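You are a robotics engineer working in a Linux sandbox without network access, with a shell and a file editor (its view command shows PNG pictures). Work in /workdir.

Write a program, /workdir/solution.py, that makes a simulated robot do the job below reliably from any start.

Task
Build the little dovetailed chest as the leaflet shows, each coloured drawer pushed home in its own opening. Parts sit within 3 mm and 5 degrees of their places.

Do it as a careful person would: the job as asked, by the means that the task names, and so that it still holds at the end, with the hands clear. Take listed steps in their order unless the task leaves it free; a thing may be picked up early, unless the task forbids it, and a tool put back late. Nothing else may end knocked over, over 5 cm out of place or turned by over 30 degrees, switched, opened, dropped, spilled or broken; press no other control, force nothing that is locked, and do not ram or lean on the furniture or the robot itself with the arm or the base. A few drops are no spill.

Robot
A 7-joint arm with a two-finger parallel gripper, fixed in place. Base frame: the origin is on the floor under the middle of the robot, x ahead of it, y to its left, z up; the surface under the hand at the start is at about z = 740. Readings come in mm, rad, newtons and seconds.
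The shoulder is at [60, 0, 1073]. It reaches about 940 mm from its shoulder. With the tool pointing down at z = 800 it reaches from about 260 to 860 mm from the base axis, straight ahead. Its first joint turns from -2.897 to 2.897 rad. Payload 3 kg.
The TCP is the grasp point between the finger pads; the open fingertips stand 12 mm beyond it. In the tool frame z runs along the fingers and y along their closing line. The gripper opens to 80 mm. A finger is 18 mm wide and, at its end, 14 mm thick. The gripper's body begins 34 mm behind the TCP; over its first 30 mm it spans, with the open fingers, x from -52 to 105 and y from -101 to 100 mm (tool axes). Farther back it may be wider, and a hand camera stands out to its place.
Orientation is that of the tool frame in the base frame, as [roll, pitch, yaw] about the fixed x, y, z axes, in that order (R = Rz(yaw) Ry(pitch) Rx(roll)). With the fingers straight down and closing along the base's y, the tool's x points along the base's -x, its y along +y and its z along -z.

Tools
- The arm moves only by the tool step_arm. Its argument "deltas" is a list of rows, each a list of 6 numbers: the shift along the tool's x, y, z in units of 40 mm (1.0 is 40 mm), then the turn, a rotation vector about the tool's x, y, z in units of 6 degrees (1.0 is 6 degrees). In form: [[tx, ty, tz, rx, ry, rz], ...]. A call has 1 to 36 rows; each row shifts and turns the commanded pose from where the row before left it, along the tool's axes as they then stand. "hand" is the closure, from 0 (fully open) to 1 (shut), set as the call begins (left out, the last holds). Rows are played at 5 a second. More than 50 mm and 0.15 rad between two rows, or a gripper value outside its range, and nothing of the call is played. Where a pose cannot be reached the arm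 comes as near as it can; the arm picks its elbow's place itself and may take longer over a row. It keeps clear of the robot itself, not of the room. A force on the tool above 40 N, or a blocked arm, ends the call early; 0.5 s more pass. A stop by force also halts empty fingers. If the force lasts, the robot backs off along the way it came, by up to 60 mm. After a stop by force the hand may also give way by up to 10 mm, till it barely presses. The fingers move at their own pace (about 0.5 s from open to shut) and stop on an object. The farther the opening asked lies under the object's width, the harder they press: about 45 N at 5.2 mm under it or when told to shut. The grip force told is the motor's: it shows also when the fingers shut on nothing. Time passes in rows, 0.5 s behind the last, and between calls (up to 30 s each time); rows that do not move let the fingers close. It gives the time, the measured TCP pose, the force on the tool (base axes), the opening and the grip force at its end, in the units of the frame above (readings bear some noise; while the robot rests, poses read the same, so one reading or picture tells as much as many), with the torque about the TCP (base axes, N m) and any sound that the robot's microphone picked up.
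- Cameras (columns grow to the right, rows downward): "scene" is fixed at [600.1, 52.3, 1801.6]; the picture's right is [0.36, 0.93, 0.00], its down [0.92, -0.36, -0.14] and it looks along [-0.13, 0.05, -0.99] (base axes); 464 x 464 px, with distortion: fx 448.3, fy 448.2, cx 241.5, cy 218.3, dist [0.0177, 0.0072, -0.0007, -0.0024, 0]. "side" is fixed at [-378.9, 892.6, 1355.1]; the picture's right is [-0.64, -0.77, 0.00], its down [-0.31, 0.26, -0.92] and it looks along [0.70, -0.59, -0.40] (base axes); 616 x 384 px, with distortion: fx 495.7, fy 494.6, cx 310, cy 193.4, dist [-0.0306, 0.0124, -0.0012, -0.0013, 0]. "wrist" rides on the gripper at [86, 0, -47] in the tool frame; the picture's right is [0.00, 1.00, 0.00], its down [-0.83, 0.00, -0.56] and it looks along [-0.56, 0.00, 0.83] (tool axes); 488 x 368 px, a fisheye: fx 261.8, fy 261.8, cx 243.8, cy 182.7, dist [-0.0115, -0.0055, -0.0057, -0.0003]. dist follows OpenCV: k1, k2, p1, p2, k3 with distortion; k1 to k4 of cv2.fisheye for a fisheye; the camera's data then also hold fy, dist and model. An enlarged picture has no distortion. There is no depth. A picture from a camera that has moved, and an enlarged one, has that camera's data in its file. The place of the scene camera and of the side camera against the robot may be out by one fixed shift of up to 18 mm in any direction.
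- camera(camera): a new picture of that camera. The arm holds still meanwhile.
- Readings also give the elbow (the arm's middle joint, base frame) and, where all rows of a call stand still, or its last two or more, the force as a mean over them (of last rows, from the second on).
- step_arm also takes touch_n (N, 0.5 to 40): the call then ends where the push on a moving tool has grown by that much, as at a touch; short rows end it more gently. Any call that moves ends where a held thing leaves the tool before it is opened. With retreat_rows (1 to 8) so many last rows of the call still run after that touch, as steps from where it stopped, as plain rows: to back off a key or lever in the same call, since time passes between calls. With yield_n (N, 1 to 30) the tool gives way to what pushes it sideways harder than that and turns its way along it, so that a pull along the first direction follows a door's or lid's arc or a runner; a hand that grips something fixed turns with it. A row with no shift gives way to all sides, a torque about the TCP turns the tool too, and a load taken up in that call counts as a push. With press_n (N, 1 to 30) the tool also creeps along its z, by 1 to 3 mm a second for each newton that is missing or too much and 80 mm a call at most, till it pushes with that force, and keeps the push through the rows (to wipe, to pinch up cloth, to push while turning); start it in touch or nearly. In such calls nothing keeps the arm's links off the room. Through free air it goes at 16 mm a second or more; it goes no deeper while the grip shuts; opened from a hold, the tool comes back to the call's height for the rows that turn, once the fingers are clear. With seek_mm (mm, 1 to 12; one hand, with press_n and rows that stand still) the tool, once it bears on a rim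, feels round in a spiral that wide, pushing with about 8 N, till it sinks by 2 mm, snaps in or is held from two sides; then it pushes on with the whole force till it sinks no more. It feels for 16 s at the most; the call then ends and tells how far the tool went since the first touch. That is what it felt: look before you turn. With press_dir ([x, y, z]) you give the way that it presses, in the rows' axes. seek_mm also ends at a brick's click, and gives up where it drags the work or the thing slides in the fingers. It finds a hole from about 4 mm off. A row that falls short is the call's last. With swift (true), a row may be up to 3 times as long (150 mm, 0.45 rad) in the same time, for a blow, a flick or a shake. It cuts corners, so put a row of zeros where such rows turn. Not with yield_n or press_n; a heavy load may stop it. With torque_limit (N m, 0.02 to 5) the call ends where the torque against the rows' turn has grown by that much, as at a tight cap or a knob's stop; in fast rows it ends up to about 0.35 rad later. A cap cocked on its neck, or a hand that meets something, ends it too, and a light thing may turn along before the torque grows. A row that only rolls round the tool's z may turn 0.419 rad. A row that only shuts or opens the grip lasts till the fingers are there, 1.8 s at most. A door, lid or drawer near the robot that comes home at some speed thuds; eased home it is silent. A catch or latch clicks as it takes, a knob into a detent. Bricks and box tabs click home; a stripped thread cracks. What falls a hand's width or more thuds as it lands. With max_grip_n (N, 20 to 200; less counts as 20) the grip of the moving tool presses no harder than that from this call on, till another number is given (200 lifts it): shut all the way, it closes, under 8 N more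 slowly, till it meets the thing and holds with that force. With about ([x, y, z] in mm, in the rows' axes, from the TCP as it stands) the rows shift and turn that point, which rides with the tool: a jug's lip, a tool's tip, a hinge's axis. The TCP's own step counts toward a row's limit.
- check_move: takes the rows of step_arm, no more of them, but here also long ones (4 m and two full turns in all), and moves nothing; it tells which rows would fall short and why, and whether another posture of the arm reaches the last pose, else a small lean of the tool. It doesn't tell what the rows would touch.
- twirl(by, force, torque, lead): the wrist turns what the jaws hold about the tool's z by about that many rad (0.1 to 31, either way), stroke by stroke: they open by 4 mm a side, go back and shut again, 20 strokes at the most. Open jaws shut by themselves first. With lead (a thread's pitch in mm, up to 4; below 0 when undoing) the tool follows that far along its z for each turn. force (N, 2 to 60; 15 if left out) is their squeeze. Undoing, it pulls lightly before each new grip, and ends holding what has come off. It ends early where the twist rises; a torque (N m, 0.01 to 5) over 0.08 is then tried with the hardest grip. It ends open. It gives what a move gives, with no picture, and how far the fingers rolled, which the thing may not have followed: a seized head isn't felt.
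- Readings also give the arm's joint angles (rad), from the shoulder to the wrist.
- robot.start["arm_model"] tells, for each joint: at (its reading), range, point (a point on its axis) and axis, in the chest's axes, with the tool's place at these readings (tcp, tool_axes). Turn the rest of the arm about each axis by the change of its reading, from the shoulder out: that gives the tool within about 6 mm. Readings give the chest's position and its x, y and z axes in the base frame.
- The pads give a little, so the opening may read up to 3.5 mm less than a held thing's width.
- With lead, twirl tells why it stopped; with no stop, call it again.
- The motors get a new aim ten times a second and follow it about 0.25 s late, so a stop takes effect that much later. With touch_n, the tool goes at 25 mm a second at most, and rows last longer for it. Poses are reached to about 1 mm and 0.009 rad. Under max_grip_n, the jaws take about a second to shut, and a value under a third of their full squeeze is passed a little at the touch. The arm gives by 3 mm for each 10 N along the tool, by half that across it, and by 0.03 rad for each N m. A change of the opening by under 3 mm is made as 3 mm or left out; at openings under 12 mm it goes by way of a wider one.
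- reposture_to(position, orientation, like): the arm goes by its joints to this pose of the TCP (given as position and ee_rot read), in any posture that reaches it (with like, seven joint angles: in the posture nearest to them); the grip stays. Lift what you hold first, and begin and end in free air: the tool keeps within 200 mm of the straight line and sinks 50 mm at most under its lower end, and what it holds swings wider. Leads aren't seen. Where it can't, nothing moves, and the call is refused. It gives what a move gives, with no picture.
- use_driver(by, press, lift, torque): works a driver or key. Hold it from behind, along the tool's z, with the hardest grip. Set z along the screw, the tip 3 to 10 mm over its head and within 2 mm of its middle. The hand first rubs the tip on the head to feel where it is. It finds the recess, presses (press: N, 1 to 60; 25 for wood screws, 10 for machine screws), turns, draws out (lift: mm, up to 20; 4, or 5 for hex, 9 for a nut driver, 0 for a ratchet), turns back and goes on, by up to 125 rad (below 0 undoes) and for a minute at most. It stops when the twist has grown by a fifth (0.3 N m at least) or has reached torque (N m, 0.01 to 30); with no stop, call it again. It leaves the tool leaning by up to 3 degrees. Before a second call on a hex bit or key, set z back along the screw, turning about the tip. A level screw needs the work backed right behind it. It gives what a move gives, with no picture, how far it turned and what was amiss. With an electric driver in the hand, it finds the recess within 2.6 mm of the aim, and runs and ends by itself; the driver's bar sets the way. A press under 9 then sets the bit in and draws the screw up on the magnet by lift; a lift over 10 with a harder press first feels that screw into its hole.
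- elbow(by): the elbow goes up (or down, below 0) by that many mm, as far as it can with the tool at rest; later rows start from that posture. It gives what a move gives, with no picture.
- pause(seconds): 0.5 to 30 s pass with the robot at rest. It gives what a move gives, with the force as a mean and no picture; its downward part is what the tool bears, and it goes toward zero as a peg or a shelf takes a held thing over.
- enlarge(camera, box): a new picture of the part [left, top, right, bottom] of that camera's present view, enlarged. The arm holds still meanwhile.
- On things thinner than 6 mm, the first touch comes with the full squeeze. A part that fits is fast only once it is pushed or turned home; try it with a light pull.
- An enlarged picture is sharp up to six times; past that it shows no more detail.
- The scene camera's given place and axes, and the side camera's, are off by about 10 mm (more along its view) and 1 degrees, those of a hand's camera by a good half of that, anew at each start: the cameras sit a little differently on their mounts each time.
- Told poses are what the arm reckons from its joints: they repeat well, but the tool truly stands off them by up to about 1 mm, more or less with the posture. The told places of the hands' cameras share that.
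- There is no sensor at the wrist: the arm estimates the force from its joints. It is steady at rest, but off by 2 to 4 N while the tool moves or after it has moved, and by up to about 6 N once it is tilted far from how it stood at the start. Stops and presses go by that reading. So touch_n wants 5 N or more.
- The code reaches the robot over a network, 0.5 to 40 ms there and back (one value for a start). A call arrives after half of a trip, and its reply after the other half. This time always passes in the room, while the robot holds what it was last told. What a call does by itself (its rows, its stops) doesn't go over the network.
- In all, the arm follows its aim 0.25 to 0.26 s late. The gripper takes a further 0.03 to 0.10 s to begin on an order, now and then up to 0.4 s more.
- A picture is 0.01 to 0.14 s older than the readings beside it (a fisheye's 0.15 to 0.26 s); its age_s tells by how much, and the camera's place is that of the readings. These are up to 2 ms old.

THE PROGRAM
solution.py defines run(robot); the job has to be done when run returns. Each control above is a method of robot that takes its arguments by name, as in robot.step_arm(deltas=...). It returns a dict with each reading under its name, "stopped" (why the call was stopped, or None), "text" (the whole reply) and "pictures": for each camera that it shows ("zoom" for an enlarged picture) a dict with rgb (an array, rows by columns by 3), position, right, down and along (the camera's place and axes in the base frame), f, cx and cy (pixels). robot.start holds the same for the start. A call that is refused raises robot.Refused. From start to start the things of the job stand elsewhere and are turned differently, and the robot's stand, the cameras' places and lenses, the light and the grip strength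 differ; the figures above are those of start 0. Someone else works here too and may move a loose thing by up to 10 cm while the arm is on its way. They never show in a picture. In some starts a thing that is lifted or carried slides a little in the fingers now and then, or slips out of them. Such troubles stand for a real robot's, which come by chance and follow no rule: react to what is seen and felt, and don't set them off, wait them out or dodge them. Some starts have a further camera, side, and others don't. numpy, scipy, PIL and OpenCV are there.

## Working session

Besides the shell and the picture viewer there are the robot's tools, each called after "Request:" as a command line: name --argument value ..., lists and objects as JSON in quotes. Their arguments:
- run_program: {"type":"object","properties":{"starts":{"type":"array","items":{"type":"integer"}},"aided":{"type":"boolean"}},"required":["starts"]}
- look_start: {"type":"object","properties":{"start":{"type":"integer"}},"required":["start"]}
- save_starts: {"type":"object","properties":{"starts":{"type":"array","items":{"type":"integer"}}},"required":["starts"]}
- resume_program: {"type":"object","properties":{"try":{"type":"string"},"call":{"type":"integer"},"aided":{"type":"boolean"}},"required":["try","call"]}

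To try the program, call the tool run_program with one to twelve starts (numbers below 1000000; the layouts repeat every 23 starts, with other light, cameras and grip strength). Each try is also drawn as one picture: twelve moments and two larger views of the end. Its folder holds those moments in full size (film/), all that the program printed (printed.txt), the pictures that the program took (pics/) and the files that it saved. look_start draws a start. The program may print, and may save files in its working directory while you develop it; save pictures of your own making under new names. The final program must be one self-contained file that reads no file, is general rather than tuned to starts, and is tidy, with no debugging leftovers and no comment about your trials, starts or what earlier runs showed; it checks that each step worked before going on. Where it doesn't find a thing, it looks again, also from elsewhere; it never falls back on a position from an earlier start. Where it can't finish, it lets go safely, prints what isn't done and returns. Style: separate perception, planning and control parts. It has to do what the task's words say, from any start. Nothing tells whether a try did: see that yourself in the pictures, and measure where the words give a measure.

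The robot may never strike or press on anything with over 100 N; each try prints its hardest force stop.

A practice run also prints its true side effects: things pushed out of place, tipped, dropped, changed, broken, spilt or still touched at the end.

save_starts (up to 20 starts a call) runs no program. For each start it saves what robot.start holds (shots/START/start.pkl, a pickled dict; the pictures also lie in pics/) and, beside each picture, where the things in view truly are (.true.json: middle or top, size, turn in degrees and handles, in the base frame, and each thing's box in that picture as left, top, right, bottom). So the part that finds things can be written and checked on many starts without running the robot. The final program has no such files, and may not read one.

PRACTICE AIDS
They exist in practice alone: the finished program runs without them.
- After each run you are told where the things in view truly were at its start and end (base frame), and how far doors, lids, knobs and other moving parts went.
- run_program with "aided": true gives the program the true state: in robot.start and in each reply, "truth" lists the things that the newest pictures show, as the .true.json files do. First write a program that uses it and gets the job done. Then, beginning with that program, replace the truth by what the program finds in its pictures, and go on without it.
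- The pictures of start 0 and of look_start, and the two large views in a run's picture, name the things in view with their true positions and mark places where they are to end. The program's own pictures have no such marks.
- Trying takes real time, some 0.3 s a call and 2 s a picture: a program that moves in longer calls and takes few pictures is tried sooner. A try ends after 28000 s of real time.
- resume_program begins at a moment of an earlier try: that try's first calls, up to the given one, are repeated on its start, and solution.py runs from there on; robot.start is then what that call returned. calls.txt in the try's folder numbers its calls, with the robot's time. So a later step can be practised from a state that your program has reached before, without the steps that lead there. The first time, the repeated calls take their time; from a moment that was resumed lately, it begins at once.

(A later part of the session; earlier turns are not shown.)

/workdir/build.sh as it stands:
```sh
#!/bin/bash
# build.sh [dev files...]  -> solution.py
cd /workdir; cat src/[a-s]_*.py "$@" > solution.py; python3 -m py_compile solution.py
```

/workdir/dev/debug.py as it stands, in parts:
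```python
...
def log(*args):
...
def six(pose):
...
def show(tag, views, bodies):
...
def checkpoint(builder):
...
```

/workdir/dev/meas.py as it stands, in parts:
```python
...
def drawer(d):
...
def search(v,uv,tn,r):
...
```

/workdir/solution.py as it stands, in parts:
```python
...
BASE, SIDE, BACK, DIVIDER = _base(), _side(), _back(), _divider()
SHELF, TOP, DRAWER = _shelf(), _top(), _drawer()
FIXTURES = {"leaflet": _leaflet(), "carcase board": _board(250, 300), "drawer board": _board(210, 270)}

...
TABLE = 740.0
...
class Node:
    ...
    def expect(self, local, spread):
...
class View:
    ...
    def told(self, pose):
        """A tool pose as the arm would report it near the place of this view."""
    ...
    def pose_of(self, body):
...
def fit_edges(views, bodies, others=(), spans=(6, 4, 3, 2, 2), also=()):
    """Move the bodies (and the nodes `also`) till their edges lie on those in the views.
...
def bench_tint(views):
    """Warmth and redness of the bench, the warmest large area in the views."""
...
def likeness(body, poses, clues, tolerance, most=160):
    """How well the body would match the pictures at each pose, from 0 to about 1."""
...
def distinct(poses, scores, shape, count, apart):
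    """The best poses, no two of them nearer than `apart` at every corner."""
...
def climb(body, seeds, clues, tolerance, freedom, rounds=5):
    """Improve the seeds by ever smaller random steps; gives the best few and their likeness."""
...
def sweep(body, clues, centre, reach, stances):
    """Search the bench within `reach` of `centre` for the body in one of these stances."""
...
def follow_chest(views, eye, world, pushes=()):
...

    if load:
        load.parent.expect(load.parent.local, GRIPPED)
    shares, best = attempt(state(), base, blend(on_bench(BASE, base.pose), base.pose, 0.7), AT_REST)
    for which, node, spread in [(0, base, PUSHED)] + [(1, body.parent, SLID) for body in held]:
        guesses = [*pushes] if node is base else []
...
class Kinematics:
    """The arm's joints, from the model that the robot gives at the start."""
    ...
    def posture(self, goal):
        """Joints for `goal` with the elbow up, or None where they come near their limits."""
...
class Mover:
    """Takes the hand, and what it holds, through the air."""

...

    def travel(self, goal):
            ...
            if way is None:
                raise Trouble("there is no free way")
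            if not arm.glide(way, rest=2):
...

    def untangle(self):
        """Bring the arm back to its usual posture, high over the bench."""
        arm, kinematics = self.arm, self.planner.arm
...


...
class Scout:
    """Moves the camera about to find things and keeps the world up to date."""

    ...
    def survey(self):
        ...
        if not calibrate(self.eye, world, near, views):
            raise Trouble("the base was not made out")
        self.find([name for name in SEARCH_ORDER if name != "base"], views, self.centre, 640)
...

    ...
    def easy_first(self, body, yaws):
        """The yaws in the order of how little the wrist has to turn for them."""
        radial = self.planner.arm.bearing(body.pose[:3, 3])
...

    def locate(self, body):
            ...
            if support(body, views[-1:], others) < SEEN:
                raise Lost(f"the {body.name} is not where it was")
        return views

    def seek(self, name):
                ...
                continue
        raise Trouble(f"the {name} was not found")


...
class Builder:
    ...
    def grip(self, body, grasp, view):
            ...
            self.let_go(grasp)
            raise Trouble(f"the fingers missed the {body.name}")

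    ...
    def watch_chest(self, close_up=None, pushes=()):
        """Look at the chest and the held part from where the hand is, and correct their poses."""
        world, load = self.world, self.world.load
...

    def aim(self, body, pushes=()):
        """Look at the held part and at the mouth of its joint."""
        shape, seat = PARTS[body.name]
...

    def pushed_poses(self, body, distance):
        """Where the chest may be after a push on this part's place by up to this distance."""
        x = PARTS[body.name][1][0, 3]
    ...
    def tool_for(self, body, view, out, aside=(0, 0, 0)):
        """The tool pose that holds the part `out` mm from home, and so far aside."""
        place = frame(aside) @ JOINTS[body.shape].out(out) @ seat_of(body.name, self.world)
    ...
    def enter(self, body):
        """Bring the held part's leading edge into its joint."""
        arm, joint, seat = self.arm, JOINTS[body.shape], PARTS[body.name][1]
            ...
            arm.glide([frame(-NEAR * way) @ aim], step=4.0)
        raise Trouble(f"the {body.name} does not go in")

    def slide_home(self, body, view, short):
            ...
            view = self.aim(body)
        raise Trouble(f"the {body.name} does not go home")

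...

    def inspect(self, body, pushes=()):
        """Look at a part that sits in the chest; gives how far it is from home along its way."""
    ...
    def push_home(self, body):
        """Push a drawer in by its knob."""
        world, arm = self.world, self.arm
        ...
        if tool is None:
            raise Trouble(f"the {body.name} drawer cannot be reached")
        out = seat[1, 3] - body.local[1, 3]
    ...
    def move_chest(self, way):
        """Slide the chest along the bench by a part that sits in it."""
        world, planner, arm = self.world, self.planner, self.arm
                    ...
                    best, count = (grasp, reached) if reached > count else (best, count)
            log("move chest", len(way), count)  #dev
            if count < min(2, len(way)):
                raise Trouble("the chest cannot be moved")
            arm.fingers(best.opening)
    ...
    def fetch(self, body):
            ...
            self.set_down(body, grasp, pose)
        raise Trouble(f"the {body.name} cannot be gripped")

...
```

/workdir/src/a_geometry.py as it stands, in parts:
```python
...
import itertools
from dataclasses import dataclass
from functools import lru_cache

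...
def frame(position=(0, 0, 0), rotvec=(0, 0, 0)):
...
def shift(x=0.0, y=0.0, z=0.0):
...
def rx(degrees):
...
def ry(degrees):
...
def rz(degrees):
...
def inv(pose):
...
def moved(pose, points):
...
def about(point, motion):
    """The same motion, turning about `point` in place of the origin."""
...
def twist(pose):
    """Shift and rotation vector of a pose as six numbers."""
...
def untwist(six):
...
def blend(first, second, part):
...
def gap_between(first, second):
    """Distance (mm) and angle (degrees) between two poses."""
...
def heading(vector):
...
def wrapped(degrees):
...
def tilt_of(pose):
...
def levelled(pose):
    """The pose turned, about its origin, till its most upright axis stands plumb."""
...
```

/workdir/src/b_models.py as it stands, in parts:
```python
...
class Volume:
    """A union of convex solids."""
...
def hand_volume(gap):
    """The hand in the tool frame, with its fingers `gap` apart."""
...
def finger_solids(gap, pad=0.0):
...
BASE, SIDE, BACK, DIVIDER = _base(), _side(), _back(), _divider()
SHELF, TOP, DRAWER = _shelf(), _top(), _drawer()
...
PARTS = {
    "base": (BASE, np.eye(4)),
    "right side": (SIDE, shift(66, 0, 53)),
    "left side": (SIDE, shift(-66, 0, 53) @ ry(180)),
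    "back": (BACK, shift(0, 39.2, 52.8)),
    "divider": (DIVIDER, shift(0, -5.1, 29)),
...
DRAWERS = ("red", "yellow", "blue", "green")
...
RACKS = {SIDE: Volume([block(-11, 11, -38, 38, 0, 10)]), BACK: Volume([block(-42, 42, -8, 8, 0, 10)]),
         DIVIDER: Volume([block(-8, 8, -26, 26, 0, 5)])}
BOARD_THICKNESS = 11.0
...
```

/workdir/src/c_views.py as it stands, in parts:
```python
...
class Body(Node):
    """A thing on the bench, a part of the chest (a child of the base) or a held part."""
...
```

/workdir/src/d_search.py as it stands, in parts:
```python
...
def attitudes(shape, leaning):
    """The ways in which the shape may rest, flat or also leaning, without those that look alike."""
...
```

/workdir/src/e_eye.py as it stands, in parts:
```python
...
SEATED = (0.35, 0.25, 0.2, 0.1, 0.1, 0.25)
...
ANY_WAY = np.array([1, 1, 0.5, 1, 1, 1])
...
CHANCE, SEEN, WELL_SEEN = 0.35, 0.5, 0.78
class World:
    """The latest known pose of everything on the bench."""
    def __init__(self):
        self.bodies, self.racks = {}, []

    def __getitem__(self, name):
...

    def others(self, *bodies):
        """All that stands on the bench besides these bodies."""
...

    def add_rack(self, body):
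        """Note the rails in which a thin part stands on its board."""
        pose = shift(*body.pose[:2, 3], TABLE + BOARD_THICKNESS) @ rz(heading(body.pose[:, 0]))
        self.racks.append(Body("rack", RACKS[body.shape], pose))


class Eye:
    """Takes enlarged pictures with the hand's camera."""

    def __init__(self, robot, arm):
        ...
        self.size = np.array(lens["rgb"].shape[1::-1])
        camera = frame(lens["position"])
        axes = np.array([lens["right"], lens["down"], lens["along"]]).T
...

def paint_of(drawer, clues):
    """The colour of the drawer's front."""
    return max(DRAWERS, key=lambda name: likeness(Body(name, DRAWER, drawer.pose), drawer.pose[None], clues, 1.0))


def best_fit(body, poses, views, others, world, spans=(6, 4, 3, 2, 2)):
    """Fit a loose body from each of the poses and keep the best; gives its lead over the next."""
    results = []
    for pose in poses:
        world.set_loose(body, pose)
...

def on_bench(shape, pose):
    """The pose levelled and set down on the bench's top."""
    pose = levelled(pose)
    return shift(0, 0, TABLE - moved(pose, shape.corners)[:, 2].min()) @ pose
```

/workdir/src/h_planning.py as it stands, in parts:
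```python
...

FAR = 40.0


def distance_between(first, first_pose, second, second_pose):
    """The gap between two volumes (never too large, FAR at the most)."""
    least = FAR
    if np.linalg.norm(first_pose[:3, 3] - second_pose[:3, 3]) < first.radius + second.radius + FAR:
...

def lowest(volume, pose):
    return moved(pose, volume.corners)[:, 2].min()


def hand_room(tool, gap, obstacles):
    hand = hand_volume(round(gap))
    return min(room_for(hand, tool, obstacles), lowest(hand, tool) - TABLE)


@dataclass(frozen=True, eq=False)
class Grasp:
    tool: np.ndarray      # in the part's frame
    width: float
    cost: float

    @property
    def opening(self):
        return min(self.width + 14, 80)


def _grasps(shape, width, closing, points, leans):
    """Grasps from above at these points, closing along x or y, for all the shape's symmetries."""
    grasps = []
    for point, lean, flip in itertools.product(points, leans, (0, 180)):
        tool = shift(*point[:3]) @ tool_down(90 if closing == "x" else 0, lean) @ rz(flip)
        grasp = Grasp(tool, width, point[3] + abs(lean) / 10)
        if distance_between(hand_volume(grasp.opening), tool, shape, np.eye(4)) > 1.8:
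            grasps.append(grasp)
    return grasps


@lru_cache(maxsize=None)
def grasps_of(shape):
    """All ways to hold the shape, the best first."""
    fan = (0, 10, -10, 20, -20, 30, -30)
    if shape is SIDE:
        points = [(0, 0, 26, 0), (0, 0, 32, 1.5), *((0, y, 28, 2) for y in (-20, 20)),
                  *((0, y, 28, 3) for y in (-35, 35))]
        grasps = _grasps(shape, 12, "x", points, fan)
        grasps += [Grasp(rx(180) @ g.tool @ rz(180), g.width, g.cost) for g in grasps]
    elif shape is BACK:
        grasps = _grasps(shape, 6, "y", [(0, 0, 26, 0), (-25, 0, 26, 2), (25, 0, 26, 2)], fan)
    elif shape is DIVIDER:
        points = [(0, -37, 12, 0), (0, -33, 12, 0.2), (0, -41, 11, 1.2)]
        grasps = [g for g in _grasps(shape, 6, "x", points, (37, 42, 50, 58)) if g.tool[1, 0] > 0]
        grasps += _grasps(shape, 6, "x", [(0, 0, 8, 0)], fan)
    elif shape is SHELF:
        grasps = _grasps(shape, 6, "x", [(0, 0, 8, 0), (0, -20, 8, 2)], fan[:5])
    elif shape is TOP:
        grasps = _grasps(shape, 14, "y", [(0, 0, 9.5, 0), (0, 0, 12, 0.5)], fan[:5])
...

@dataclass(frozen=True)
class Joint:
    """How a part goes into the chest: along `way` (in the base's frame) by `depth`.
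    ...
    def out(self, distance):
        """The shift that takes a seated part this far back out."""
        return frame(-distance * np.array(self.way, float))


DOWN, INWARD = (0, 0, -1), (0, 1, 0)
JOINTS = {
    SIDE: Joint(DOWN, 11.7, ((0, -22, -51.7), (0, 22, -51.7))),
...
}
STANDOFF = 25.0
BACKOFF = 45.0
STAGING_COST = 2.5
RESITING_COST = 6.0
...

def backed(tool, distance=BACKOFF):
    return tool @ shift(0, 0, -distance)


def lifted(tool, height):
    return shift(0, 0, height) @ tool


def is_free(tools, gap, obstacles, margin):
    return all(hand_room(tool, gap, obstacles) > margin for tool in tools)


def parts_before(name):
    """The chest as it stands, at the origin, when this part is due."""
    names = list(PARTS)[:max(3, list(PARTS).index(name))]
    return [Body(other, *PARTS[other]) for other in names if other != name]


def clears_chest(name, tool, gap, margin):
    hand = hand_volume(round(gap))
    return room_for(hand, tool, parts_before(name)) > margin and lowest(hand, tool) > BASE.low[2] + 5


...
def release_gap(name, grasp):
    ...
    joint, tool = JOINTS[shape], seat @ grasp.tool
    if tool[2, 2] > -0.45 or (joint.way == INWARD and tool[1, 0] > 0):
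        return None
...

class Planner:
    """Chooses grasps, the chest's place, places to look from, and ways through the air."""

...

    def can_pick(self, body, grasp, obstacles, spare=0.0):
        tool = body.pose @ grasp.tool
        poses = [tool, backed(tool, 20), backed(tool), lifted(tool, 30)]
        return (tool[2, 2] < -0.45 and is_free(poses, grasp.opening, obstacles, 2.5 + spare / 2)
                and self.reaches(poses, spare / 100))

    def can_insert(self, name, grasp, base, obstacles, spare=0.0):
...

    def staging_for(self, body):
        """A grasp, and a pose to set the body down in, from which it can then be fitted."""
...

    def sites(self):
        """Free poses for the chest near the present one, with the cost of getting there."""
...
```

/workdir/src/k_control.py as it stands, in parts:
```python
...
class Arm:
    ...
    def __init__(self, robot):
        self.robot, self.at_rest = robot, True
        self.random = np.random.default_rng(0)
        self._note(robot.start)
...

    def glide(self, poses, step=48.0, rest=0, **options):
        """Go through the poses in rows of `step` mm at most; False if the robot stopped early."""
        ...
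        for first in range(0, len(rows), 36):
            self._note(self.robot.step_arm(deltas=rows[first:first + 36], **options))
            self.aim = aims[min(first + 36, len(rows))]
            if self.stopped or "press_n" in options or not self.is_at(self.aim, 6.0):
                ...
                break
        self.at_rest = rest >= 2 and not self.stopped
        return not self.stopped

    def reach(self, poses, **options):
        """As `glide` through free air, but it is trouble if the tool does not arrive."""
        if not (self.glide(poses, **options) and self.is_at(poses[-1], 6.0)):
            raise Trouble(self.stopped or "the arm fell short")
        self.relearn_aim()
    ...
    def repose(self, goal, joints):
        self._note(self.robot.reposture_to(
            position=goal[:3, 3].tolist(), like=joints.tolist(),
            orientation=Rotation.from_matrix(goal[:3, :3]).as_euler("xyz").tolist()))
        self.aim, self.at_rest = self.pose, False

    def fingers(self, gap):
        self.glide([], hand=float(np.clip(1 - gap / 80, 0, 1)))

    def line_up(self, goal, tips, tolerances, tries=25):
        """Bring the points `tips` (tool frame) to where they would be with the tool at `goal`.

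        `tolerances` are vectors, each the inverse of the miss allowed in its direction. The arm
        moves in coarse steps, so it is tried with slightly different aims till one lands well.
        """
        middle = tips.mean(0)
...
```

```bash
cd /workdir && python3 - <<'P'
p='src/h_planning.py';s=open(p).read()

# ---- grasps
a=s.index('@dataclass(frozen=True, eq=False)\nclass Grasp');b=s.index('@dataclass(frozen=True)\nclass Joint')
s=s[:a]+'''@dataclass(frozen=True, eq=False)
class Grasp:
    tool: np.ndarray      # in the part's frame
    width: float
    cost: float
    low: bool = False     # whether the fingertips go almost down to the bench

    @property
    def opening(self):
        return min(self.width + 14, 80)

    @property
    def tight(self):
        return self.width > 76


def _pinches(width, closing, points, leans):
    """Grasps at these points (with their costs) that close along an axis and lean about it."""
    axes = {"x": rz(90), "y": np.eye(4), "z": rx(90)}[closing]
    return [Grasp(shift(*point[:3]) @ axes @ tool_down(0, lean) @ rz(flip), width, point[3] + abs(lean) / 10)
            for point, lean, flip in itertools.product(points, leans, (0, 180))]


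def _edge_grasps(shape, stance, width, spots):
    """Grasps by the edges of the shape as it lies flat in this stance, at these spots along x."""
    grasps, fingers = [], Volume(finger_solids(width))
    for (x, cost), lean, flip, clear in itertools.product(spots, (45, 37, 30, 15, 0), (0, 180), (1.0, 2.5)):
        for way in (1, -1):
            tool = shift(x) @ tool_down(0, way * lean) @ rz(flip)
            tool = lifted(tool, lowest(shape, stance) + clear - lowest(fingers, tool))
            grasps.append(Grasp(inv(stance) @ tool, width, cost + clear, low=True))
    return grasps


def _usable(shape, grasps, turns):
    """The grasps that keep the open hand off the part, in all its turns, the best first."""
    def is_clear(grasp):
        hand = hand_volume(round(grasp.opening) + 6 * grasp.tight)
        return all(distance_between(hand, backed(grasp.tool, d), shape, np.eye(4)) > 1.8 for d in (0, 15))

    kept = [grasp for grasp in grasps if is_clear(grasp)]
    kept = [replace(grasp, tool=turn @ grasp.tool) for grasp in kept for turn in turns]
    return sorted(kept, key=lambda grasp: grasp.cost)


@lru_cache(maxsize=None)
def grasps_of(shape):
    """The ways to hold the upright shape."""
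    fan, turns = (0, 10, -10, 20, -20, 30, -30), shape.symmetries
    if shape is SIDE:
        points = [(0, 0, 26, 0), (0, 0, 32, 1.5), *((0, y, 28, 2) for y in (-20, 20)),
                  *((0, y, 28, 3) for y in (-35, 35))]
        grasps, turns = _pinches(12, "x", points, fan), [np.eye(4), rx(180)]
    elif shape is BACK:
        grasps = _pinches(6, "y", [(0, 0, 26, 0), (-25, 0, 26, 2), (25, 0, 26, 2)], fan)
    elif shape is DIVIDER:
        points = [(0, -37, 12, 0), (0, -33, 12, 0.2), (0, -41, 11, 1.2)]
        grasps = [g for g in _pinches(6, "x", points, (37, 42, 50, 58)) if g.tool[1, 0] > 0]
        grasps += _pinches(6, "x", [(0, 0, 8, 0)], fan)
    elif shape is SHELF:
        grasps = _pinches(6, "x", [(0, 0, 8, 0), (0, -20, 8, 2)], fan[:5])
    elif shape is TOP:
        grasps = _pinches(14, "y", [(0, 0, 9.5, 0), (0, 0, 12, 0.5)], fan[:5])
    else:
        grasps = [replace(g, cost=abs(tilt_of(g.tool) - 18) / 10)
                  for g in _pinches(56, "x", [(0, -23, 11, 0)], (18, 24, 12, 6))]
        grasps += _pinches(56, "x", [(0, 0, 8, 1)], fan[:5]) + _pinches(4, "y", [(0, 46, 11, 3)], fan)
    return _usable(shape, grasps, turns)


@lru_cache(maxsize=None)
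def spare_grasps_of(shape):
    """Further grasps, that only serve to turn over or to shift a part that has fallen."""
    def all_round(width, closing, points):
        grasps = _pinches(width, closing, [(*point, 0) for point in points], range(-165, 181, 15))
        return [replace(grasp, cost=3.0) for grasp in grasps]

    if shape is SIDE:
        grasps = all_round(12, "x", [(0, y, z) for y in (-28, 0, 28) for z in (-26, 0, 26) if y or z])
        for stance in (ry(90), ry(-90)):
            ends = [g for x in (-55, -52, 52, 55) for g in _edge_grasps(shape, stance, 62, [(x, abs(x) / 50)])]
            grasps += [g for g in ends if g.tool[2, 2] * g.tool[2, 3] <= 1e-6]
    elif shape is BACK:
        grasps = all_round(6, "y", [(48, 0, 0), (48, 0, 25), (25, 0, 26)])
        grasps += _edge_grasps(shape, rx(90), 79.6, [(45, 0), (25, 0.5), (0, 1)])
    elif shape is DIVIDER:
        grasps = all_round(6, "x", [(0, 28, 0), (0, 28, 8), (0, 28, -8), (0, 0, 8), (0, 0, -8)])
        grasps += _edge_grasps(shape, rz(90) @ ry(90), 41.2, [(-22, 0), (0, 0.5), (22, 0)])
    elif shape is SHELF:
        grasps = all_round(6, "x", [(0, 0, 8), (0, 28, 8)])
        grasps += all_round(6, "z", [(x, y, -18.3) for x, y in ((50, 0), (50, 28), (50, -28))])
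    elif shape is TOP:
        grasps = all_round(14, "y", [(0, 0, 10), (18, 0, 10)]) + all_round(56, "x", [(0, 0, 10)])
        grasps += all_round(12, "z", [(x, y, -11.5) for x, y in ((50, 0), (50, 32), (50, -32))])
    else:
        grasps = all_round(56, "x", [(0, y, z) for y in (-22, 7, 36) for z in (-6, 0, 6)])
        grasps += all_round(36, "z", [(x, y, 0) for x in (-22, 22) for y in (-26, 7, 40)])
        grasps += all_round(4, "x", [(x, 9, 11) for x in (-26, 26)])
    return _usable(shape, grasps, shape.symmetries)


'''+s[b:]
open(p,'w').write(s)
p='src/a_geometry.py';s=open(p).read()
s=s.replace("from dataclasses import dataclass\n","from collections import Counter\nfrom dataclasses import dataclass, replace\n")
open(p,'w').write(s)
P
cat > dev/t20.py <<'P'
exec(open('/workdir/dev/lib.py').read())
for n in ('right side','back','divider','shelf','top','red'):
    sh=PARTS[n][0];t=time.time();G=grasps_of(sh);S=spare_grasps_of(sh)
    low=[g for g in S if g.low]
    print(n,len(G),len(S),len(low),'%.1fs'%(time.time()-t), sorted({(tuple(abs(g.tool[:3,3]).round(0).tolist())) for g in low})[:30] if n=='right side' else '')
P
python3 dev/t20.py; git diff 2>/dev/null | head -0; cd bak/src_1650 && cat a_* b_* c_* d_* e_* g_* h_* > /tmp/old.py && python3 -c "
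exec(open('/tmp/old.py').read())
print([len(grasps_of(s)) for s in (SIDE,BACK,DIVIDER,SHELF,TOP,DRAWER)])"
```

```text
right side 120 176 88 0.2s [(7.0, 0.0, 52.0), (7.0, 0.0, 55.0), (8.0, 0.0, 52.0), (8.0, 0.0, 55.0), (9.0, 0.0, 52.0), (9.0, 0.0, 55.0), (10.0, 0.0, 55.0), (12.0, 0.0, 55.0)]
back 144 604 456 0.1s 
divider 52 464 240 0.1s 
shelf 40 158 0 0.1s 
top 24 110 0 0.1s 
red 32 366 0 0.2s 
[120, 144, 52, 40, 24, 32]
```

```bash
cd /workdir && python3 - <<'P'
p='src/h_planning.py';s=open(p).read()
def rep(a,b,n=1):
    global s
    assert s.count(a)>=1,a
    s=s.replace(a,b)
a=s.index('def _edge_grasps');b=s.index('def _usable')
s=s[:a]+'''def _edge_grasps(shape, stance, width, spots):
    """Grasps by the edges of the shape as it lies flat in this stance, at these spots along x."""
    grasps, fingers = [], Volume(finger_solids(width))
    leans = (45, -45, 37, -37, 30, -30, 15, -15, 0)
    for (x, cost), lean, flip, clear in itertools.product(spots, leans, (0, 180), (1.0, 2.5)):
        tool = shift(x) @ tool_down(0, lean) @ rz(flip)
        tool = lifted(tool, lowest(shape, stance) + clear - lowest(fingers, tool))
        grasps.append(Grasp(inv(stance) @ tool, width, cost + clear, low=True))
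    return grasps


'''+s[b:]
rep('''        grasps = all_round(12, "x", [(0, y, z) for y in (-28, 0, 28) for z in (-26, 0, 26) if y or z])
        for stance in (ry(90), ry(-90)):
            ends = [g for x in (-55, -52, 52, 55) for g in _edge_grasps(shape, stance, 62, [(x, abs(x) / 50)])]
            grasps += [g for g in ends if g.tool[2, 2] * g.tool[2, 3] <= 1e-6]
''','''        grasps = all_round(12, "x", [(0, y, z) for y in (-32, 0, 32) for z in (-29, 0, 29) if y or z])
        for stance in (ry(90), ry(-90)):
            grasps += _edge_grasps(shape, stance, 62, [(-52, 0), (52, 0), (-55, 0.5), (55, 0.5)])
''')
rep('''def backed(tool, distance=BACKOFF):
    return tool @ shift(0, 0, -distance)


def lifted(tool, height):
    return shift(0, 0, height) @ tool


def is_free(tools, gap, obstacles, margin):
    return all(hand_room(tool, gap, obstacles) > margin for tool in tools)


''','')
rep('''@dataclass(frozen=True, eq=False)
class Grasp:''','''def is_free(tools, gap, obstacles, margin):
    return all(hand_room(tool, gap, obstacles) > margin for tool in tools)


def backed(tool, distance=BACKOFF):
    return tool @ shift(0, 0, -distance)


def lifted(tool, height):
    return shift(0, 0, height) @ tool


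@dataclass(frozen=True, eq=False)
class Grasp:''')
rep('''STANDOFF = 25.0
BACKOFF = 45.0
''','')
rep('''FAR = 40.0
''','''FAR = 40.0
STANDOFF = 25.0
BACKOFF = 45.0
# The cosine of the most that the fingers may lean from the plumb line.
STEEP = 0.45
''')
rep("if tool[2, 2] > -0.45 or","if tool[2, 2] > -STEEP or")
rep('''    def can_pick(self, body, grasp, obstacles, spare=0.0):
        tool = body.pose @ grasp.tool
        poses = [tool, backed(tool, 20), backed(tool), lifted(tool, 30)]
        return (tool[2, 2] < -0.45 and is_free(poses, grasp.opening, obstacles, 2.5 + spare / 2)
                and self.reaches(poses, spare / 100))
''','''    def can_pick(self, body, grasp, obstacles, spare=0.0):
        return (has_room(body.pose, grasp, obstacles, spare)
                and self.reaches(picking_poses(body.pose @ grasp.tool), spare / 100))
''')
rep('''class Planner:
''','''def picking_poses(tool):
    return [tool, backed(tool, 20), backed(tool), lifted(tool, 30)]


def has_room(pose, grasp, obstacles, spare=0.0):
    """Whether the hand can come to a part at this pose, and leave with it."""
    tool, margin = pose @ grasp.tool, 2.5 + spare / 2
    poses = picking_poses(lifted(tool, (margin - 0.5) * grasp.low))
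    return tool[2, 2] < -STEEP and is_free(poses, grasp.opening, obstacles, margin)


@lru_cache(maxsize=None)
def stages_of(name):
    """The part's stances, first those from which it is fitted with the fewest changes of grasp.

    With each come the grasps that can set the part down so, and those that lead on from there.
    """
    shape, stages = PARTS[name][0], []
    grasps = grasps_of(shape) + spare_grasps_of(shape)
    rests = [on_bench(shape, stance @ turn) for stance in shape.stances for turn in shape.symmetries]
    left = [(rest, [g for g in grasps if has_room(rest, g, (), 6.0)]) for rest in rests]
    useful = {g for g in grasps_of(shape) if release_gap(name, g) is not None}
    while level := [(rest, allowed) for rest, allowed in left if useful.intersection(allowed)]:
        stages += [(rest, set(allowed), [g for g in allowed if g in useful]) for rest, allowed in level]
        left = [(rest, allowed) for rest, allowed in left if not useful.intersection(allowed)]
        useful = useful.union(*(allowed for _, allowed in level))
    return stages


class Planner:
''')
a=s.index('    def staging_for(self, body):');b=s.index('    def sites(self):')
s=s[:a]+'''    def resting_places(self, body, stance, keep_off=()):
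        """Free poses on the bench for the body in this stance, the handiest first."""
        shape, base, others = body.shape, self.world["base"].pose, self.world.others(body)
        boards, is_on_bench = [o for o in others if o.name.endswith("board")], self.on_known_bench()
        middle, steps = moved(base, (0, -170, 0)), np.arange(-420, 421, 30.0)
        for x, y in sorted(itertools.product(steps, steps), key=lambda step: np.hypot(*step)):
            spot = middle + (x, y, 0)
            if not is_on_bench(spot[None]) or any(np.linalg.norm((spot - p)[:2]) < 180 for p in keep_off):
                continue
            for turn in (0, 30, -30, 60, -60, 90, -90, 120, -120, 150, -150, 180):
                pose = on_bench(shape, frame(spot) @ rz(heading(base[:, 0]) + turn) @ stance)
                under = [board for board in boards if is_over(moved(pose, shape.corners), board)]
                pose = lifted(pose, BOARD_THICKNESS * len(under))
                if (is_on_bench(moved(pose, shape.corners))
                        and room_for(shape, pose, [o for o in others if o not in under]) > 12):
                    yield Body(body.name, shape, pose)

    def staging_for(self, body):
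        """A grasp, and a pose to set the body down in, that bring it nearer to being fitted."""
        world, name, shape = self.world, body.name, body.shape
        base, others, beside = world["base"].pose, world.others(body), world.others(body, *world.chest)
        picks = [g for g in grasps_of(shape) + spare_grasps_of(shape) if self.can_pick(body, g, others)]
        for stance, allowed, onward in stages_of(name):
            def effort(grasp):
                return grasp.cost + max(tilt_of(pose @ grasp.tool) for pose in (body.pose, stance)) / 10

            firsts = sorted(allowed.intersection(picks), key=effort)[:8]
            finals = [g for g in onward if g in grasps_of(shape) and release_gap(name, g) is not None]
            wanted = sorted(onward, key=lambda g: g.cost + tilt_of(stance @ g.tool) / 10)[:6]
            if finals and firsts:
                wanted = [g for g in finals if self.can_insert(name, g, base, beside)][:2]
            for staged in self.resting_places(body, stance) if firsts and wanted else ():
                if any(self.can_pick(staged, g, others, 10.0) for g in wanted):
                    for grasp in firsts:
                        if self.can_pick(staged, grasp, others, 6.0):
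                            return grasp, staged.pose
        return None

    def parking_for(self, body, grasps, stance, keep_off):
        """One of the grasps, and a pose away from the points `keep_off` to set the body down in."""
        others = self.world.others(body)
        for staged in self.resting_places(body, stance, keep_off) if grasps else ():
            for grasp in grasps:
                if self.can_pick(staged, grasp, others, 6.0):
                    return grasp, staged.pose
        return None

    def clearing_for(self, body):
        """A loose part that bars the way to the body, with a grasp and a pose to move it to."""
        world, others = self.world, self.world.others(body)
        loose = [o for o in others if o.name in PARTS and o not in world.chest]
        loose.sort(key=lambda other: np.linalg.norm((other.pose - body.pose)[:3, 3]))
        grasps = set().union(*(allowed for _, allowed, _ in stages_of(body.name)))
        grasps = [g for g in grasps if self.can_pick(body, g, [o for o in others if o not in loose])]
        for count, part in enumerate(loose):
            rest = [o for o in others if o not in loose[:count + 1]]
            if any(has_room(body.pose, grasp, rest) for grasp in grasps):
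                picks = [g for g in grasps_of(part.shape) if self.can_pick(part, g, world.others(part))]
                parking = self.parking_for(part, picks[:8], levelled(part.pose), [body.pose[:3, 3]])
                return parking and (part, *parking)
        return None

'''+s[b:]
rep('''def hand_room(tool''','''def is_over(points, board):
    return (abs(moved(inv(board.pose), points)[:, :2]) < board.shape.high[:2] - 3).all()


def hand_room(tool''')
open(p,'w').write(s)
P
cat > dev/t20.py <<'P'
exec(open('/workdir/dev/lib.py').read())
for n in ('right side','left side','back','divider','shelf','top','red'):
    t=time.time();S=stages_of(n)
    print(n,'%.1fs'%(time.time()-t),[(''.join('%s%s'%('+' if r[2,i]>0 else '-','xyz'[i]) for i in range(3) if abs(r[2,i])>.9),len(a),len(o)) for r,a,o in S])
P
python3 dev/t20.py
```

```text
right side 0.3s [('+z', 98, 60), ('+y', 42, 3), ('-y', 42, 3), ('-z', 98, 20), ('-x', 66, 1), ('+x', 66, 1)]
left side 0.1s [('-z', 98, 60), ('+y', 42, 3), ('-y', 42, 3), ('+z', 98, 20), ('-x', 66, 1), ('+x', 66, 1)]
back 0.3s [('+z', 114, 56), ('+z', 114, 56), ('-x', 158, 2), ('-x', 158, 2), ('+x', 158, 2), ('+x', 158, 2), ('-z', 114, 30), ('-z', 114, 30), ('+y', 168, 60), ('-y', 168, 60), ('+y', 168, 60), ('-y', 168, 60)]
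divider 0.2s [('+z', 110, 9), ('+z', 110, 9), ('-y', 106, 9), ('-z', 58, 6), ('-z', 58, 6), ('+y', 106, 20), ('-x', 84, 8), ('+x', 84, 8)]
shelf 0.1s [('+z', 82, 13), ('+z', 82, 13), ('+y', 39, 5), ('-y', 39, 5)]
top 0.2s [('+z', 36, 24), ('+z', 36, 24)]
red 0.5s [('+z', 90, 2), ('-y', 80, 5), ('-z', 36, 3), ('-x', 41, 6), ('+x', 41, 6)]
```

```bash
cd /workdir && python3 - <<'P'
p='src/h_planning.py';s=open(p).read()
def rep(a,b):
    global s
    assert s.count(a)>=1,a
    s=s.replace(a,b)
rep("[(-52, 0), (52, 0), (-55, 0.5), (55, 0.5)]","[(-54.5, 0), (54.5, 0), (-56, 0.5), (56, 0.5)]")
rep('''        hand = hand_volume(round(grasp.opening) + 6 * grasp.tight)
        return all(distance_between(hand, backed(grasp.tool, d), shape, np.eye(4)) > 1.8 for d in (0, 15))
''','''        hand, need = hand_volume(round(grasp.opening) + 6 * grasp.tight), 1.0 if grasp.low else 1.8
        return all(distance_between(hand, backed(grasp.tool, d), shape, np.eye(4)) > need for d in (0, 15))
''')
rep('''all_round(14, "y", [(0, 0, 10), (18, 0, 10)]) + all_round(56, "x", [(0, 0, 10)])''','''all_round(14, "y", [(0, 0, 13), (18, 0, 13)]) + all_round(56, "x", [(0, 0, 13)])''')
open(p,'w').write(s)
P
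cat >> dev/t20.py <<'P'
for n in PARTS:
    if n!='base': print(n,[(round(g.cost,1),round(tilt_of(g.tool)),release_gap(n,g)) for g in grasps_of(PARTS[n][0]) if release_gap(n,g) is not None][:5] if n in DRAWERS else sum(release_gap(n,g) is not None for g in grasps_of(PARTS[n][0])))
P
python3 dev/t20.py
```

```text
right side 0.3s [('+z', 126, 60), ('+y', 42, 3), ('-y', 42, 3), ('-z', 126, 20), ('-x', 92, 10), ('+x', 92, 10)]
left side 0.1s [('-z', 126, 60), ('+y', 42, 3), ('-y', 42, 3), ('+z', 126, 20), ('-x', 92, 10), ('+x', 92, 10)]
back 0.3s [('+z', 114, 56), ('+z', 114, 56), ('-x', 158, 2), ('-x', 158, 2), ('+x', 158, 2), ('+x', 158, 2), ('-z', 114, 30), ('-z', 114, 30), ('+y', 168, 60), ('-y', 168, 60), ('+y', 168, 60), ('-y', 168, 60)]
divider 0.2s [('+z', 110, 9), ('+z', 110, 9), ('-y', 106, 9), ('-z', 58, 6), ('-z', 58, 6), ('+y', 106, 20), ('-x', 84, 8), ('+x', 84, 8)]
shelf 0.1s [('+z', 82, 13), ('+z', 82, 13), ('+y', 39, 5), ('-y', 39, 5)]
top 0.2s [('+z', 102, 24), ('+z', 102, 24), ('+y', 36, 4), ('-y', 36, 4), ('-x', 49, 10), ('+x', 49, 10)]
red 0.5s [('+z', 90, 2), ('-y', 80, 5), ('-z', 36, 3), ('-x', 41, 6), ('+x', 41, 6)]
right side 60
left side 60
back 56
divider 9
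shelf 13
top 24
red [(np.float64(0.0), 18, np.float64(52.0)), (np.float64(0.6), 24, np.float64(46.0))]
yellow [(np.float64(0.0), 18, np.float64(52.0)), (np.float64(0.6), 24, np.float64(46.0))]
blue [(np.float64(0.0), 18, np.float64(28.0)), (np.float64(0.6), 24, np.float64(30.0)), (np.float64(0.6), 12, np.float64(28.0)), (1.0, 0, np.float64(52.0)), (np.float64(1.2), 6, np.float64(26.0))]
green [(np.float64(0.0), 18, np.float64(28.0)), (np.float64(0.6), 24, np.float64(30.0)), (np.float64(0.6), 12, np.float64(28.0)), (1.0, 0, np.float64(52.0)), (np.float64(1.2), 6, np.float64(26.0))]
```

```bash
cd /workdir && python3 - <<'P'
import re,glob,numpy as np,collections
np.set_printoptions(precision=2,suppress=True,linewidth=170)
H=collections.defaultdict(list);L=collections.defaultdict(list);I=collections.defaultdict(list);W=[];F=collections.defaultdict(list)
for d in sorted(glob.glob('runs/02[23]_start*')):
    for l in open(d+'/log.txt'):
        if m:=re.search(r'\] hover (\D+) ([\d.]+)',l): H[m[1].split()[-1]].append(float(m[2]))
        if m:=re.search(r'\] locate (\D+) ([\d.]+)',l): L[m[1].split()[-1]].append(float(m[2]))
        if m:=re.search(r'\] inspect (\D+) \[(.*)\]',l): I[m[1].split()[-1]].append([float(x) for x in m[2].split()])
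        if m:=re.search(r'\] watch \[ *([\d.]+)',l): W.append((float(m[1]),d[9:]))
        if m:=re.search(r'\] find (\D+) \[ *([\d.]+)',l): F[m[1].split()[-1]].append(float(m[2]))
for k in H: print(k,'hover',np.sort(H[k])[:4],'locate',np.sort(L[k])[:4],'find',np.sort(F[k])[:3],'insp',abs(np.array(I[k])).max(0))
print({k:np.sort(F[k])[:2] for k in ('base','leaflet','board')})
print(sorted(W)[:12])
P
```

```text
side hover [0.78 0.78 0.79 0.8 ] locate [0.52 0.54 0.59 0.69] find [0.44 0.49 0.49] insp [0.67 0.32 0.54 0.33 0.3  0.35]
back hover [0.56 0.72 0.74 0.76] locate [0.41 0.48 0.74 0.76] find [0.45 0.45 0.46] insp [0.33 0.31 1.63 0.39 1.34 0.27]
divider hover [0.22 0.75 0.79 0.79] locate [0.76 0.77 0.78 0.79] find [0.62 0.67 0.77] insp [0.38 0.28 1.06 0.79 0.44 0.45]
shelf hover [0.74 0.8  0.8  0.8 ] locate [0.67 0.77 0.8  0.81] find [0.46 0.51 0.58] insp [0.98 0.87 0.2  0.27 0.15 0.15]
top hover [0.87 0.89 0.89 0.89] locate [0.83 0.83 0.83 0.83] find [0.57 0.6  0.62] insp [0.45 0.38 0.48 0.22 0.34 0.4 ]
red hover [0.65 0.68 0.72 0.74] locate [0.7  0.74 0.77 0.77] find [0.67 0.68 0.7 ] insp [ 0.52 53.68  0.53  2.1   0.16  1.12]
yellow hover [0.62 0.66 0.7  0.71] locate [0.71 0.72 0.74 0.75] find [0.54 0.73 0.74] insp [ 0.86 53.73  0.5   2.53  0.12  1.45]
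blue hover [0.74 0.74 0.75 0.77] locate [0.75 0.76 0.77 0.78] find [0.13 0.64 0.68] insp [ 0.64 54.05  0.59  3.34  0.22  1.13]
green hover [0.04 0.71 0.72 0.72] locate [0.15 0.26 0.69 0.75] find [0.19 0.7  0.73] insp [ 0.6  52.56  0.53  3.43  0.22  1.58]
{'base': array([0.53, 0.59]), 'leaflet': array([0.55, 0.56]), 'board': array([0.62, 0.68])}
[(0.42, 'start11'), (0.43, 'start11'), (0.43, 'start11'), (0.5, 'start11'), (0.52, 'start11'), (0.53, 'start5'), (0.55, 'start11'), (0.57, 'start12'), (0.58, 'start11'), (0.59, 'start12'), (0.6, 'start11'), (0.61, 'start12')]
```

```bash
cd /workdir && python3 - <<'P'
def edit(p,pairs):
    s=open(p).read()
    for a,b in pairs:
        assert s.count(a)==1,(p,a,s.count(a))
        s=s.replace(a,b)
    open(p,'w').write(s)

edit('src/e_eye.py',[
('''        self.bodies, self.racks = {}, []
''','''        self.bodies, self.racks, self.last_seen = {}, [], {}
'''),
('''    def others(self, *bodies):''','''    @property
    def loose(self):
        """The parts that wait on the bench."""
        return [body for body in self.others(self["base"]) if body.name in PARTS and body.parent is None]

    def others(self, *bodies):'''),
('''    def add_rack(self, body):
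        """Note the rails in which a thin part stands on its board."""
        pose = shift(*body.pose[:2, 3], TABLE + BOARD_THICKNESS) @ rz(heading(body.pose[:, 0]))
        self.racks.append(Body("rack", RACKS[body.shape], pose))
''','''    def forget(self, body, pose):
        """Note that the body is no longer where it was, and may be near this pose."""
        self.last_seen[body.name] = pose[:3, 3]
        del self.bodies[body.name]

    def add_rack(self, body):
        """Note the rails in which a thin part stands, if it is upright on its board."""
        if body.shape in RACKS and tilt_of(body.pose) < 10 and lowest(body.shape, body.pose) > TABLE + 6:
            pose = shift(*body.pose[:2, 3], TABLE + BOARD_THICKNESS) @ rz(heading(body.pose[:, 0]))
            self.racks.append(Body("rack", RACKS[body.shape], pose))
'''),
('''def on_bench(shape, pose):
    """The pose levelled and set down on the bench's top."""
    pose = levelled(pose)
    return shift(0, 0, TABLE - moved(pose, shape.corners)[:, 2].min()) @ pose
''','''def lowest(volume, pose):
    return moved(pose, volume.corners)[:, 2].min()


def on_bench(shape, pose):
    """The pose levelled and set down on the bench's top."""
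    pose = levelled(pose)
    return shift(0, 0, TABLE - lowest(shape, pose)) @ pose


def settled(shape, pose):
    """The pose laid squarely on the bench or on a board, if it all but lies so."""
    for height in (0.0, BOARD_THICKNESS):
        square = shift(0, 0, height) @ on_bench(shape, pose)
        if abs(moved(square - pose, shape.corners)).max() < 1.8:
            return square
    return pose
'''),
('''def paint_of(drawer, clues):''','''def is_gone(body, views, others):
    """Whether the views show enough of the body's place to tell that it is not there."""
    matched, total = edge_matches(body, views, others)
    log("  gone?", body.name, matched / (total + 1), total)  #dev
    return total > 40 and matched < CHANCE * total


def paint_of(drawer, clues):'''),
])
edit('src/h_planning.py',[
('''def lowest(volume, pose):
    return moved(pose, volume.corners)[:, 2].min()


''',''),
('''        loose = [o for o in others if o.name in PARTS and o not in world.chest]
        loose.sort(key=lambda other: np.linalg.norm((other.pose - body.pose)[:3, 3]))
''','''        loose = sorted((o for o in world.loose if o is not body), key=lambda o: gap_between(o.pose, body.pose)[0])
'''),
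('''class Planner:
''','''def handiest_twin(body):
    """Of the body's poses that look the same, the one that is nearest to being fitted."""
    ups = np.array([rest[2, :3] for rest, _, _ in stages_of(body.name)])
    return min((body.pose @ turn for turn in body.shape.symmetries),
               key=lambda pose: np.argmax((ups @ pose[2, :3]).round(3)))


def in_joint(name, pose, reach):
    """The twin of a pose (in the base's frame) that has the part in line with its joint, or None.

    The part may be out of the joint by up to `reach`.
    """
    shape, seat = PARTS[name]
    joint = JOINTS[shape]
    for twin in (pose @ turn for turn in shape.symmetries):
        out = joint.distance_out(twin, seat)
        distance, angle = gap_between(joint.out(out) @ seat, twin)
        if -3 < out < joint.depth + reach and distance < 6 and angle < 10:
            return twin
    return None


class Planner:
'''),
('''        return frame(-distance * np.array(self.way, float))
''','''        return frame(-distance * np.array(self.way, float))

    def distance_out(self, pose, seat):
        return (seat - pose)[:3, 3] @ self.way
'''),
])
edit('src/k_control.py',[
('''        self.robot, self.at_rest = robot, True
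''','''        self.robot, self.at_rest, self.held_width = robot, True, 0.0
'''),
('''    def glide(self, poses''','''    def _call(self, control, **arguments):
        try:
            self._note(control(**arguments))
        except self.robot.Refused as refusal:
            raise Trouble(str(refusal)) from refusal

    @property
    def has_dropped(self):
        return self.gap < self.held_width / 2

    def glide(self, poses'''),
('''            self._note(self.robot.step_arm(deltas=rows[first:first + 36], **options))
''','''            self._call(self.robot.step_arm, deltas=rows[first:first + 36], **options)
'''),
('''        self.at_rest = rest >= 2 and not self.stopped
''','''        self.at_rest = rest >= 2 and not self.stopped
        if self.has_dropped:
            raise Trouble("the part has slipped out of the fingers")
'''),
('''        self._note(self.robot.reposture_to(
            position=goal[:3, 3].tolist(), like=joints.tolist(),
            orientation=Rotation.from_matrix(goal[:3, :3]).as_euler("xyz").tolist()))
''','''        self._call(self.robot.reposture_to, position=goal[:3, 3].tolist(), like=joints.tolist(),
                   orientation=Rotation.from_matrix(goal[:3, :3]).as_euler("xyz").tolist())
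'''),
('''    def fingers(self, gap):
        self.glide([], hand=float(np.clip(1 - gap / 80, 0, 1)))
''','''    def fingers(self, gap):
        self.held_width = 0.0
        self.glide([], hand=float(np.clip(1 - gap / 80, 0, 1)))

    def clasp(self):
        """Shut the fingers, and from now on watch that what they hold stays in them."""
        self.fingers(0)
        self.held_width = self.gap
'''),
])
P
cat > src/m_scout.py <<'P'


class Mover:
    """Takes the hand, and what it holds, through the air."""

    def __init__(self, arm, planner):
        self.arm, self.planner = arm, planner

    def travel(self, goal):
        arm = self.arm
        for _ in range(3):
            way = self.planner.route(arm.pose, arm.joints, goal, arm.gap)
            if way is None:
                raise Trouble("there is no free way")
            if not arm.glide(way, rest=2):
                raise Trouble(arm.stopped)
            if arm.is_at(goal, 6.0):
                arm.relearn_aim()
                return
            log("fell short", gap_between(arm.pose, goal), arm.joints)  #dev
            self.untangle()
        raise Trouble("the arm fell short")

    def rise(self, height):
        """Go straight up till the tool is at least this high over the bench."""
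        self.arm.glide([lifted(self.arm.pose, max(0.0, TABLE + height - self.arm.pose[2, 3]))], rest=2)

    def untangle(self):
        """Bring the arm back to its usual posture, high over the bench."""
        kinematics = self.planner.arm
        bearing = kinematics.bearing(self.arm.pose[:3, 3])
        home = shift(*kinematics.shoulder[:2], 0) @ rz(bearing) @ shift(450, 0, TABLE + 400) @ tool_down(45)
        self.rise(400)
        self.arm.repose(home, kinematics.posture(home))


# ======================================================================================
# Looking round
# ======================================================================================

# Things of one group are alike enough to be taken for each other.
SEARCH_ORDER = (("top",), DRAWERS, ("right side",), ("left side",), ("shelf",), ("back",), ("divider",),
                ("carcase board",), ("drawer board",))
# Bearing from the bench's middle, and distance from the shoulder.
STATIONS = ((-38, 500), (-19, 680), (0, 500), (19, 680), (38, 500))
MORE_STATIONS = ((-60, 520), (-40, 680), (-20, 420), (0, 700), (20, 420), (40, 680), (60, 520))
# Yaw from the arm's own direction, distance and lean.
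CALIBRATION_VIEWS = ((-90, 210, 0), (-20, 300, -28), (50, 220, 22), (115, 200, -25), (180, 260, 5))
NEAR_BY, ALL_OVER = 170, 640


def extent(body):
    return moved(body.pose, body.shape.corners)


class Scout:
    """Moves the camera about to find things and keeps the world up to date."""

    def __init__(self, robot, mover, eye, world):
        self.mover, self.eye, self.world = mover, eye, world
        self.arm, self.planner = mover.arm, mover.planner
        self.shoulder = self.planner.arm.shoulder
        scene = robot.start["pictures"]["scene"]
        origin, along = np.array(scene["position"]), np.array(scene["along"])
        self.middle = self.planner.arm.bearing(origin + along * (TABLE - origin[2]) / along[2])
        self.centre = moved(shift(*self.shoulder[:2], 0) @ rz(self.middle), (560, 0, TABLE))

    # ---------------------------------------------------------------- taking views

    def overview(self, stations):
        """Wide views from high up."""
        start = self.planner.arm.bearing(self.arm.pose[:3, 3]) - self.middle
        views = []
        for bearing, reach in sorted(stations, reverse=bool(start > 0)):
            tool = (shift(*self.shoulder[:2], 0) @ rz(self.middle + bearing)
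                    @ shift(reach, 0, TABLE + 405) @ tool_down(0, -15))
            if self.planner.reaches([tool]) and hand_room(tool, 80, self.world.others()) > 25:
                self.mover.travel(tool)
                views.append(self.eye.window(np.array([0.0, -0.2]), 0.68))
        return views

    def look_at(self, points, yaws, distance=190, margin=14, lean=0):
        """Go to where the camera looks at the points along one of the yaws, and take a view."""
        target = (points.min(0) + points.max(0)) / 2
        tool = self.planner.viewpoint(target, yaws, distance, self.eye.mount.local, self.arm.gap, lean)
        if tool is None:
            raise Trouble("there is no place to look from")
        self.mover.travel(tool)
        return self.eye.look(points, margin)

    def easy_first(self, place, yaws):
        """The yaws in the order of how little the wrist has to turn for them."""
        radial, present = self.planner.arm.bearing(place), -np.degrees(self.arm.joints[6])
        return sorted(yaws, key=lambda yaw: abs(wrapped(yaw - radial - 45) + 45 - present))

    def searches(self, place):
        """Views for an ever wider search, first round `place` if there is one; with their middle and reach."""
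        if place is not None:
            place, radial = np.r_[place[:2], TABLE + 25], self.planner.arm.bearing(place)
            yaws = self.easy_first(place, radial + np.array([-60, 60, 180]))
            views = []
            for yaw in yaws:
                with suppress(Trouble):
                    views.append(self.look_at(place[None], yaw + np.array([0, 25, -25]), 310, 130, -12))
            if views:
                yield views, place, NEAR_BY
        for stations in (STATIONS, MORE_STATIONS):
            yield self.overview(stations), self.centre, ALL_OVER

    def clues(self, views):
        """The views' clues, without what the known things account for."""
        return self.eye.clues(views, [b for b in self.world.bodies.values() if not b.name.endswith("board")])

    # ---------------------------------------------------------------- the first look round

    def find_upright(self, group, views):
        """Search the views for a group of things, taking the clearest one first."""
        world, found = self.world, []
        for name in group:
            body = Body(name, PARTS[name][0] if name in PARTS else FIXTURES[name], np.eye(4))
            floor = TABLE + 0.7 * BOARD_THICKNESS * (name in PARTS and name != "base")
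            poses, scores = sweep(body, self.clues(views), self.centre, ALL_OVER, [np.eye(4)], [floor])
            log("find", name, scores[:3], poses[:1, :3, 3] if len(poses) else "")  #dev
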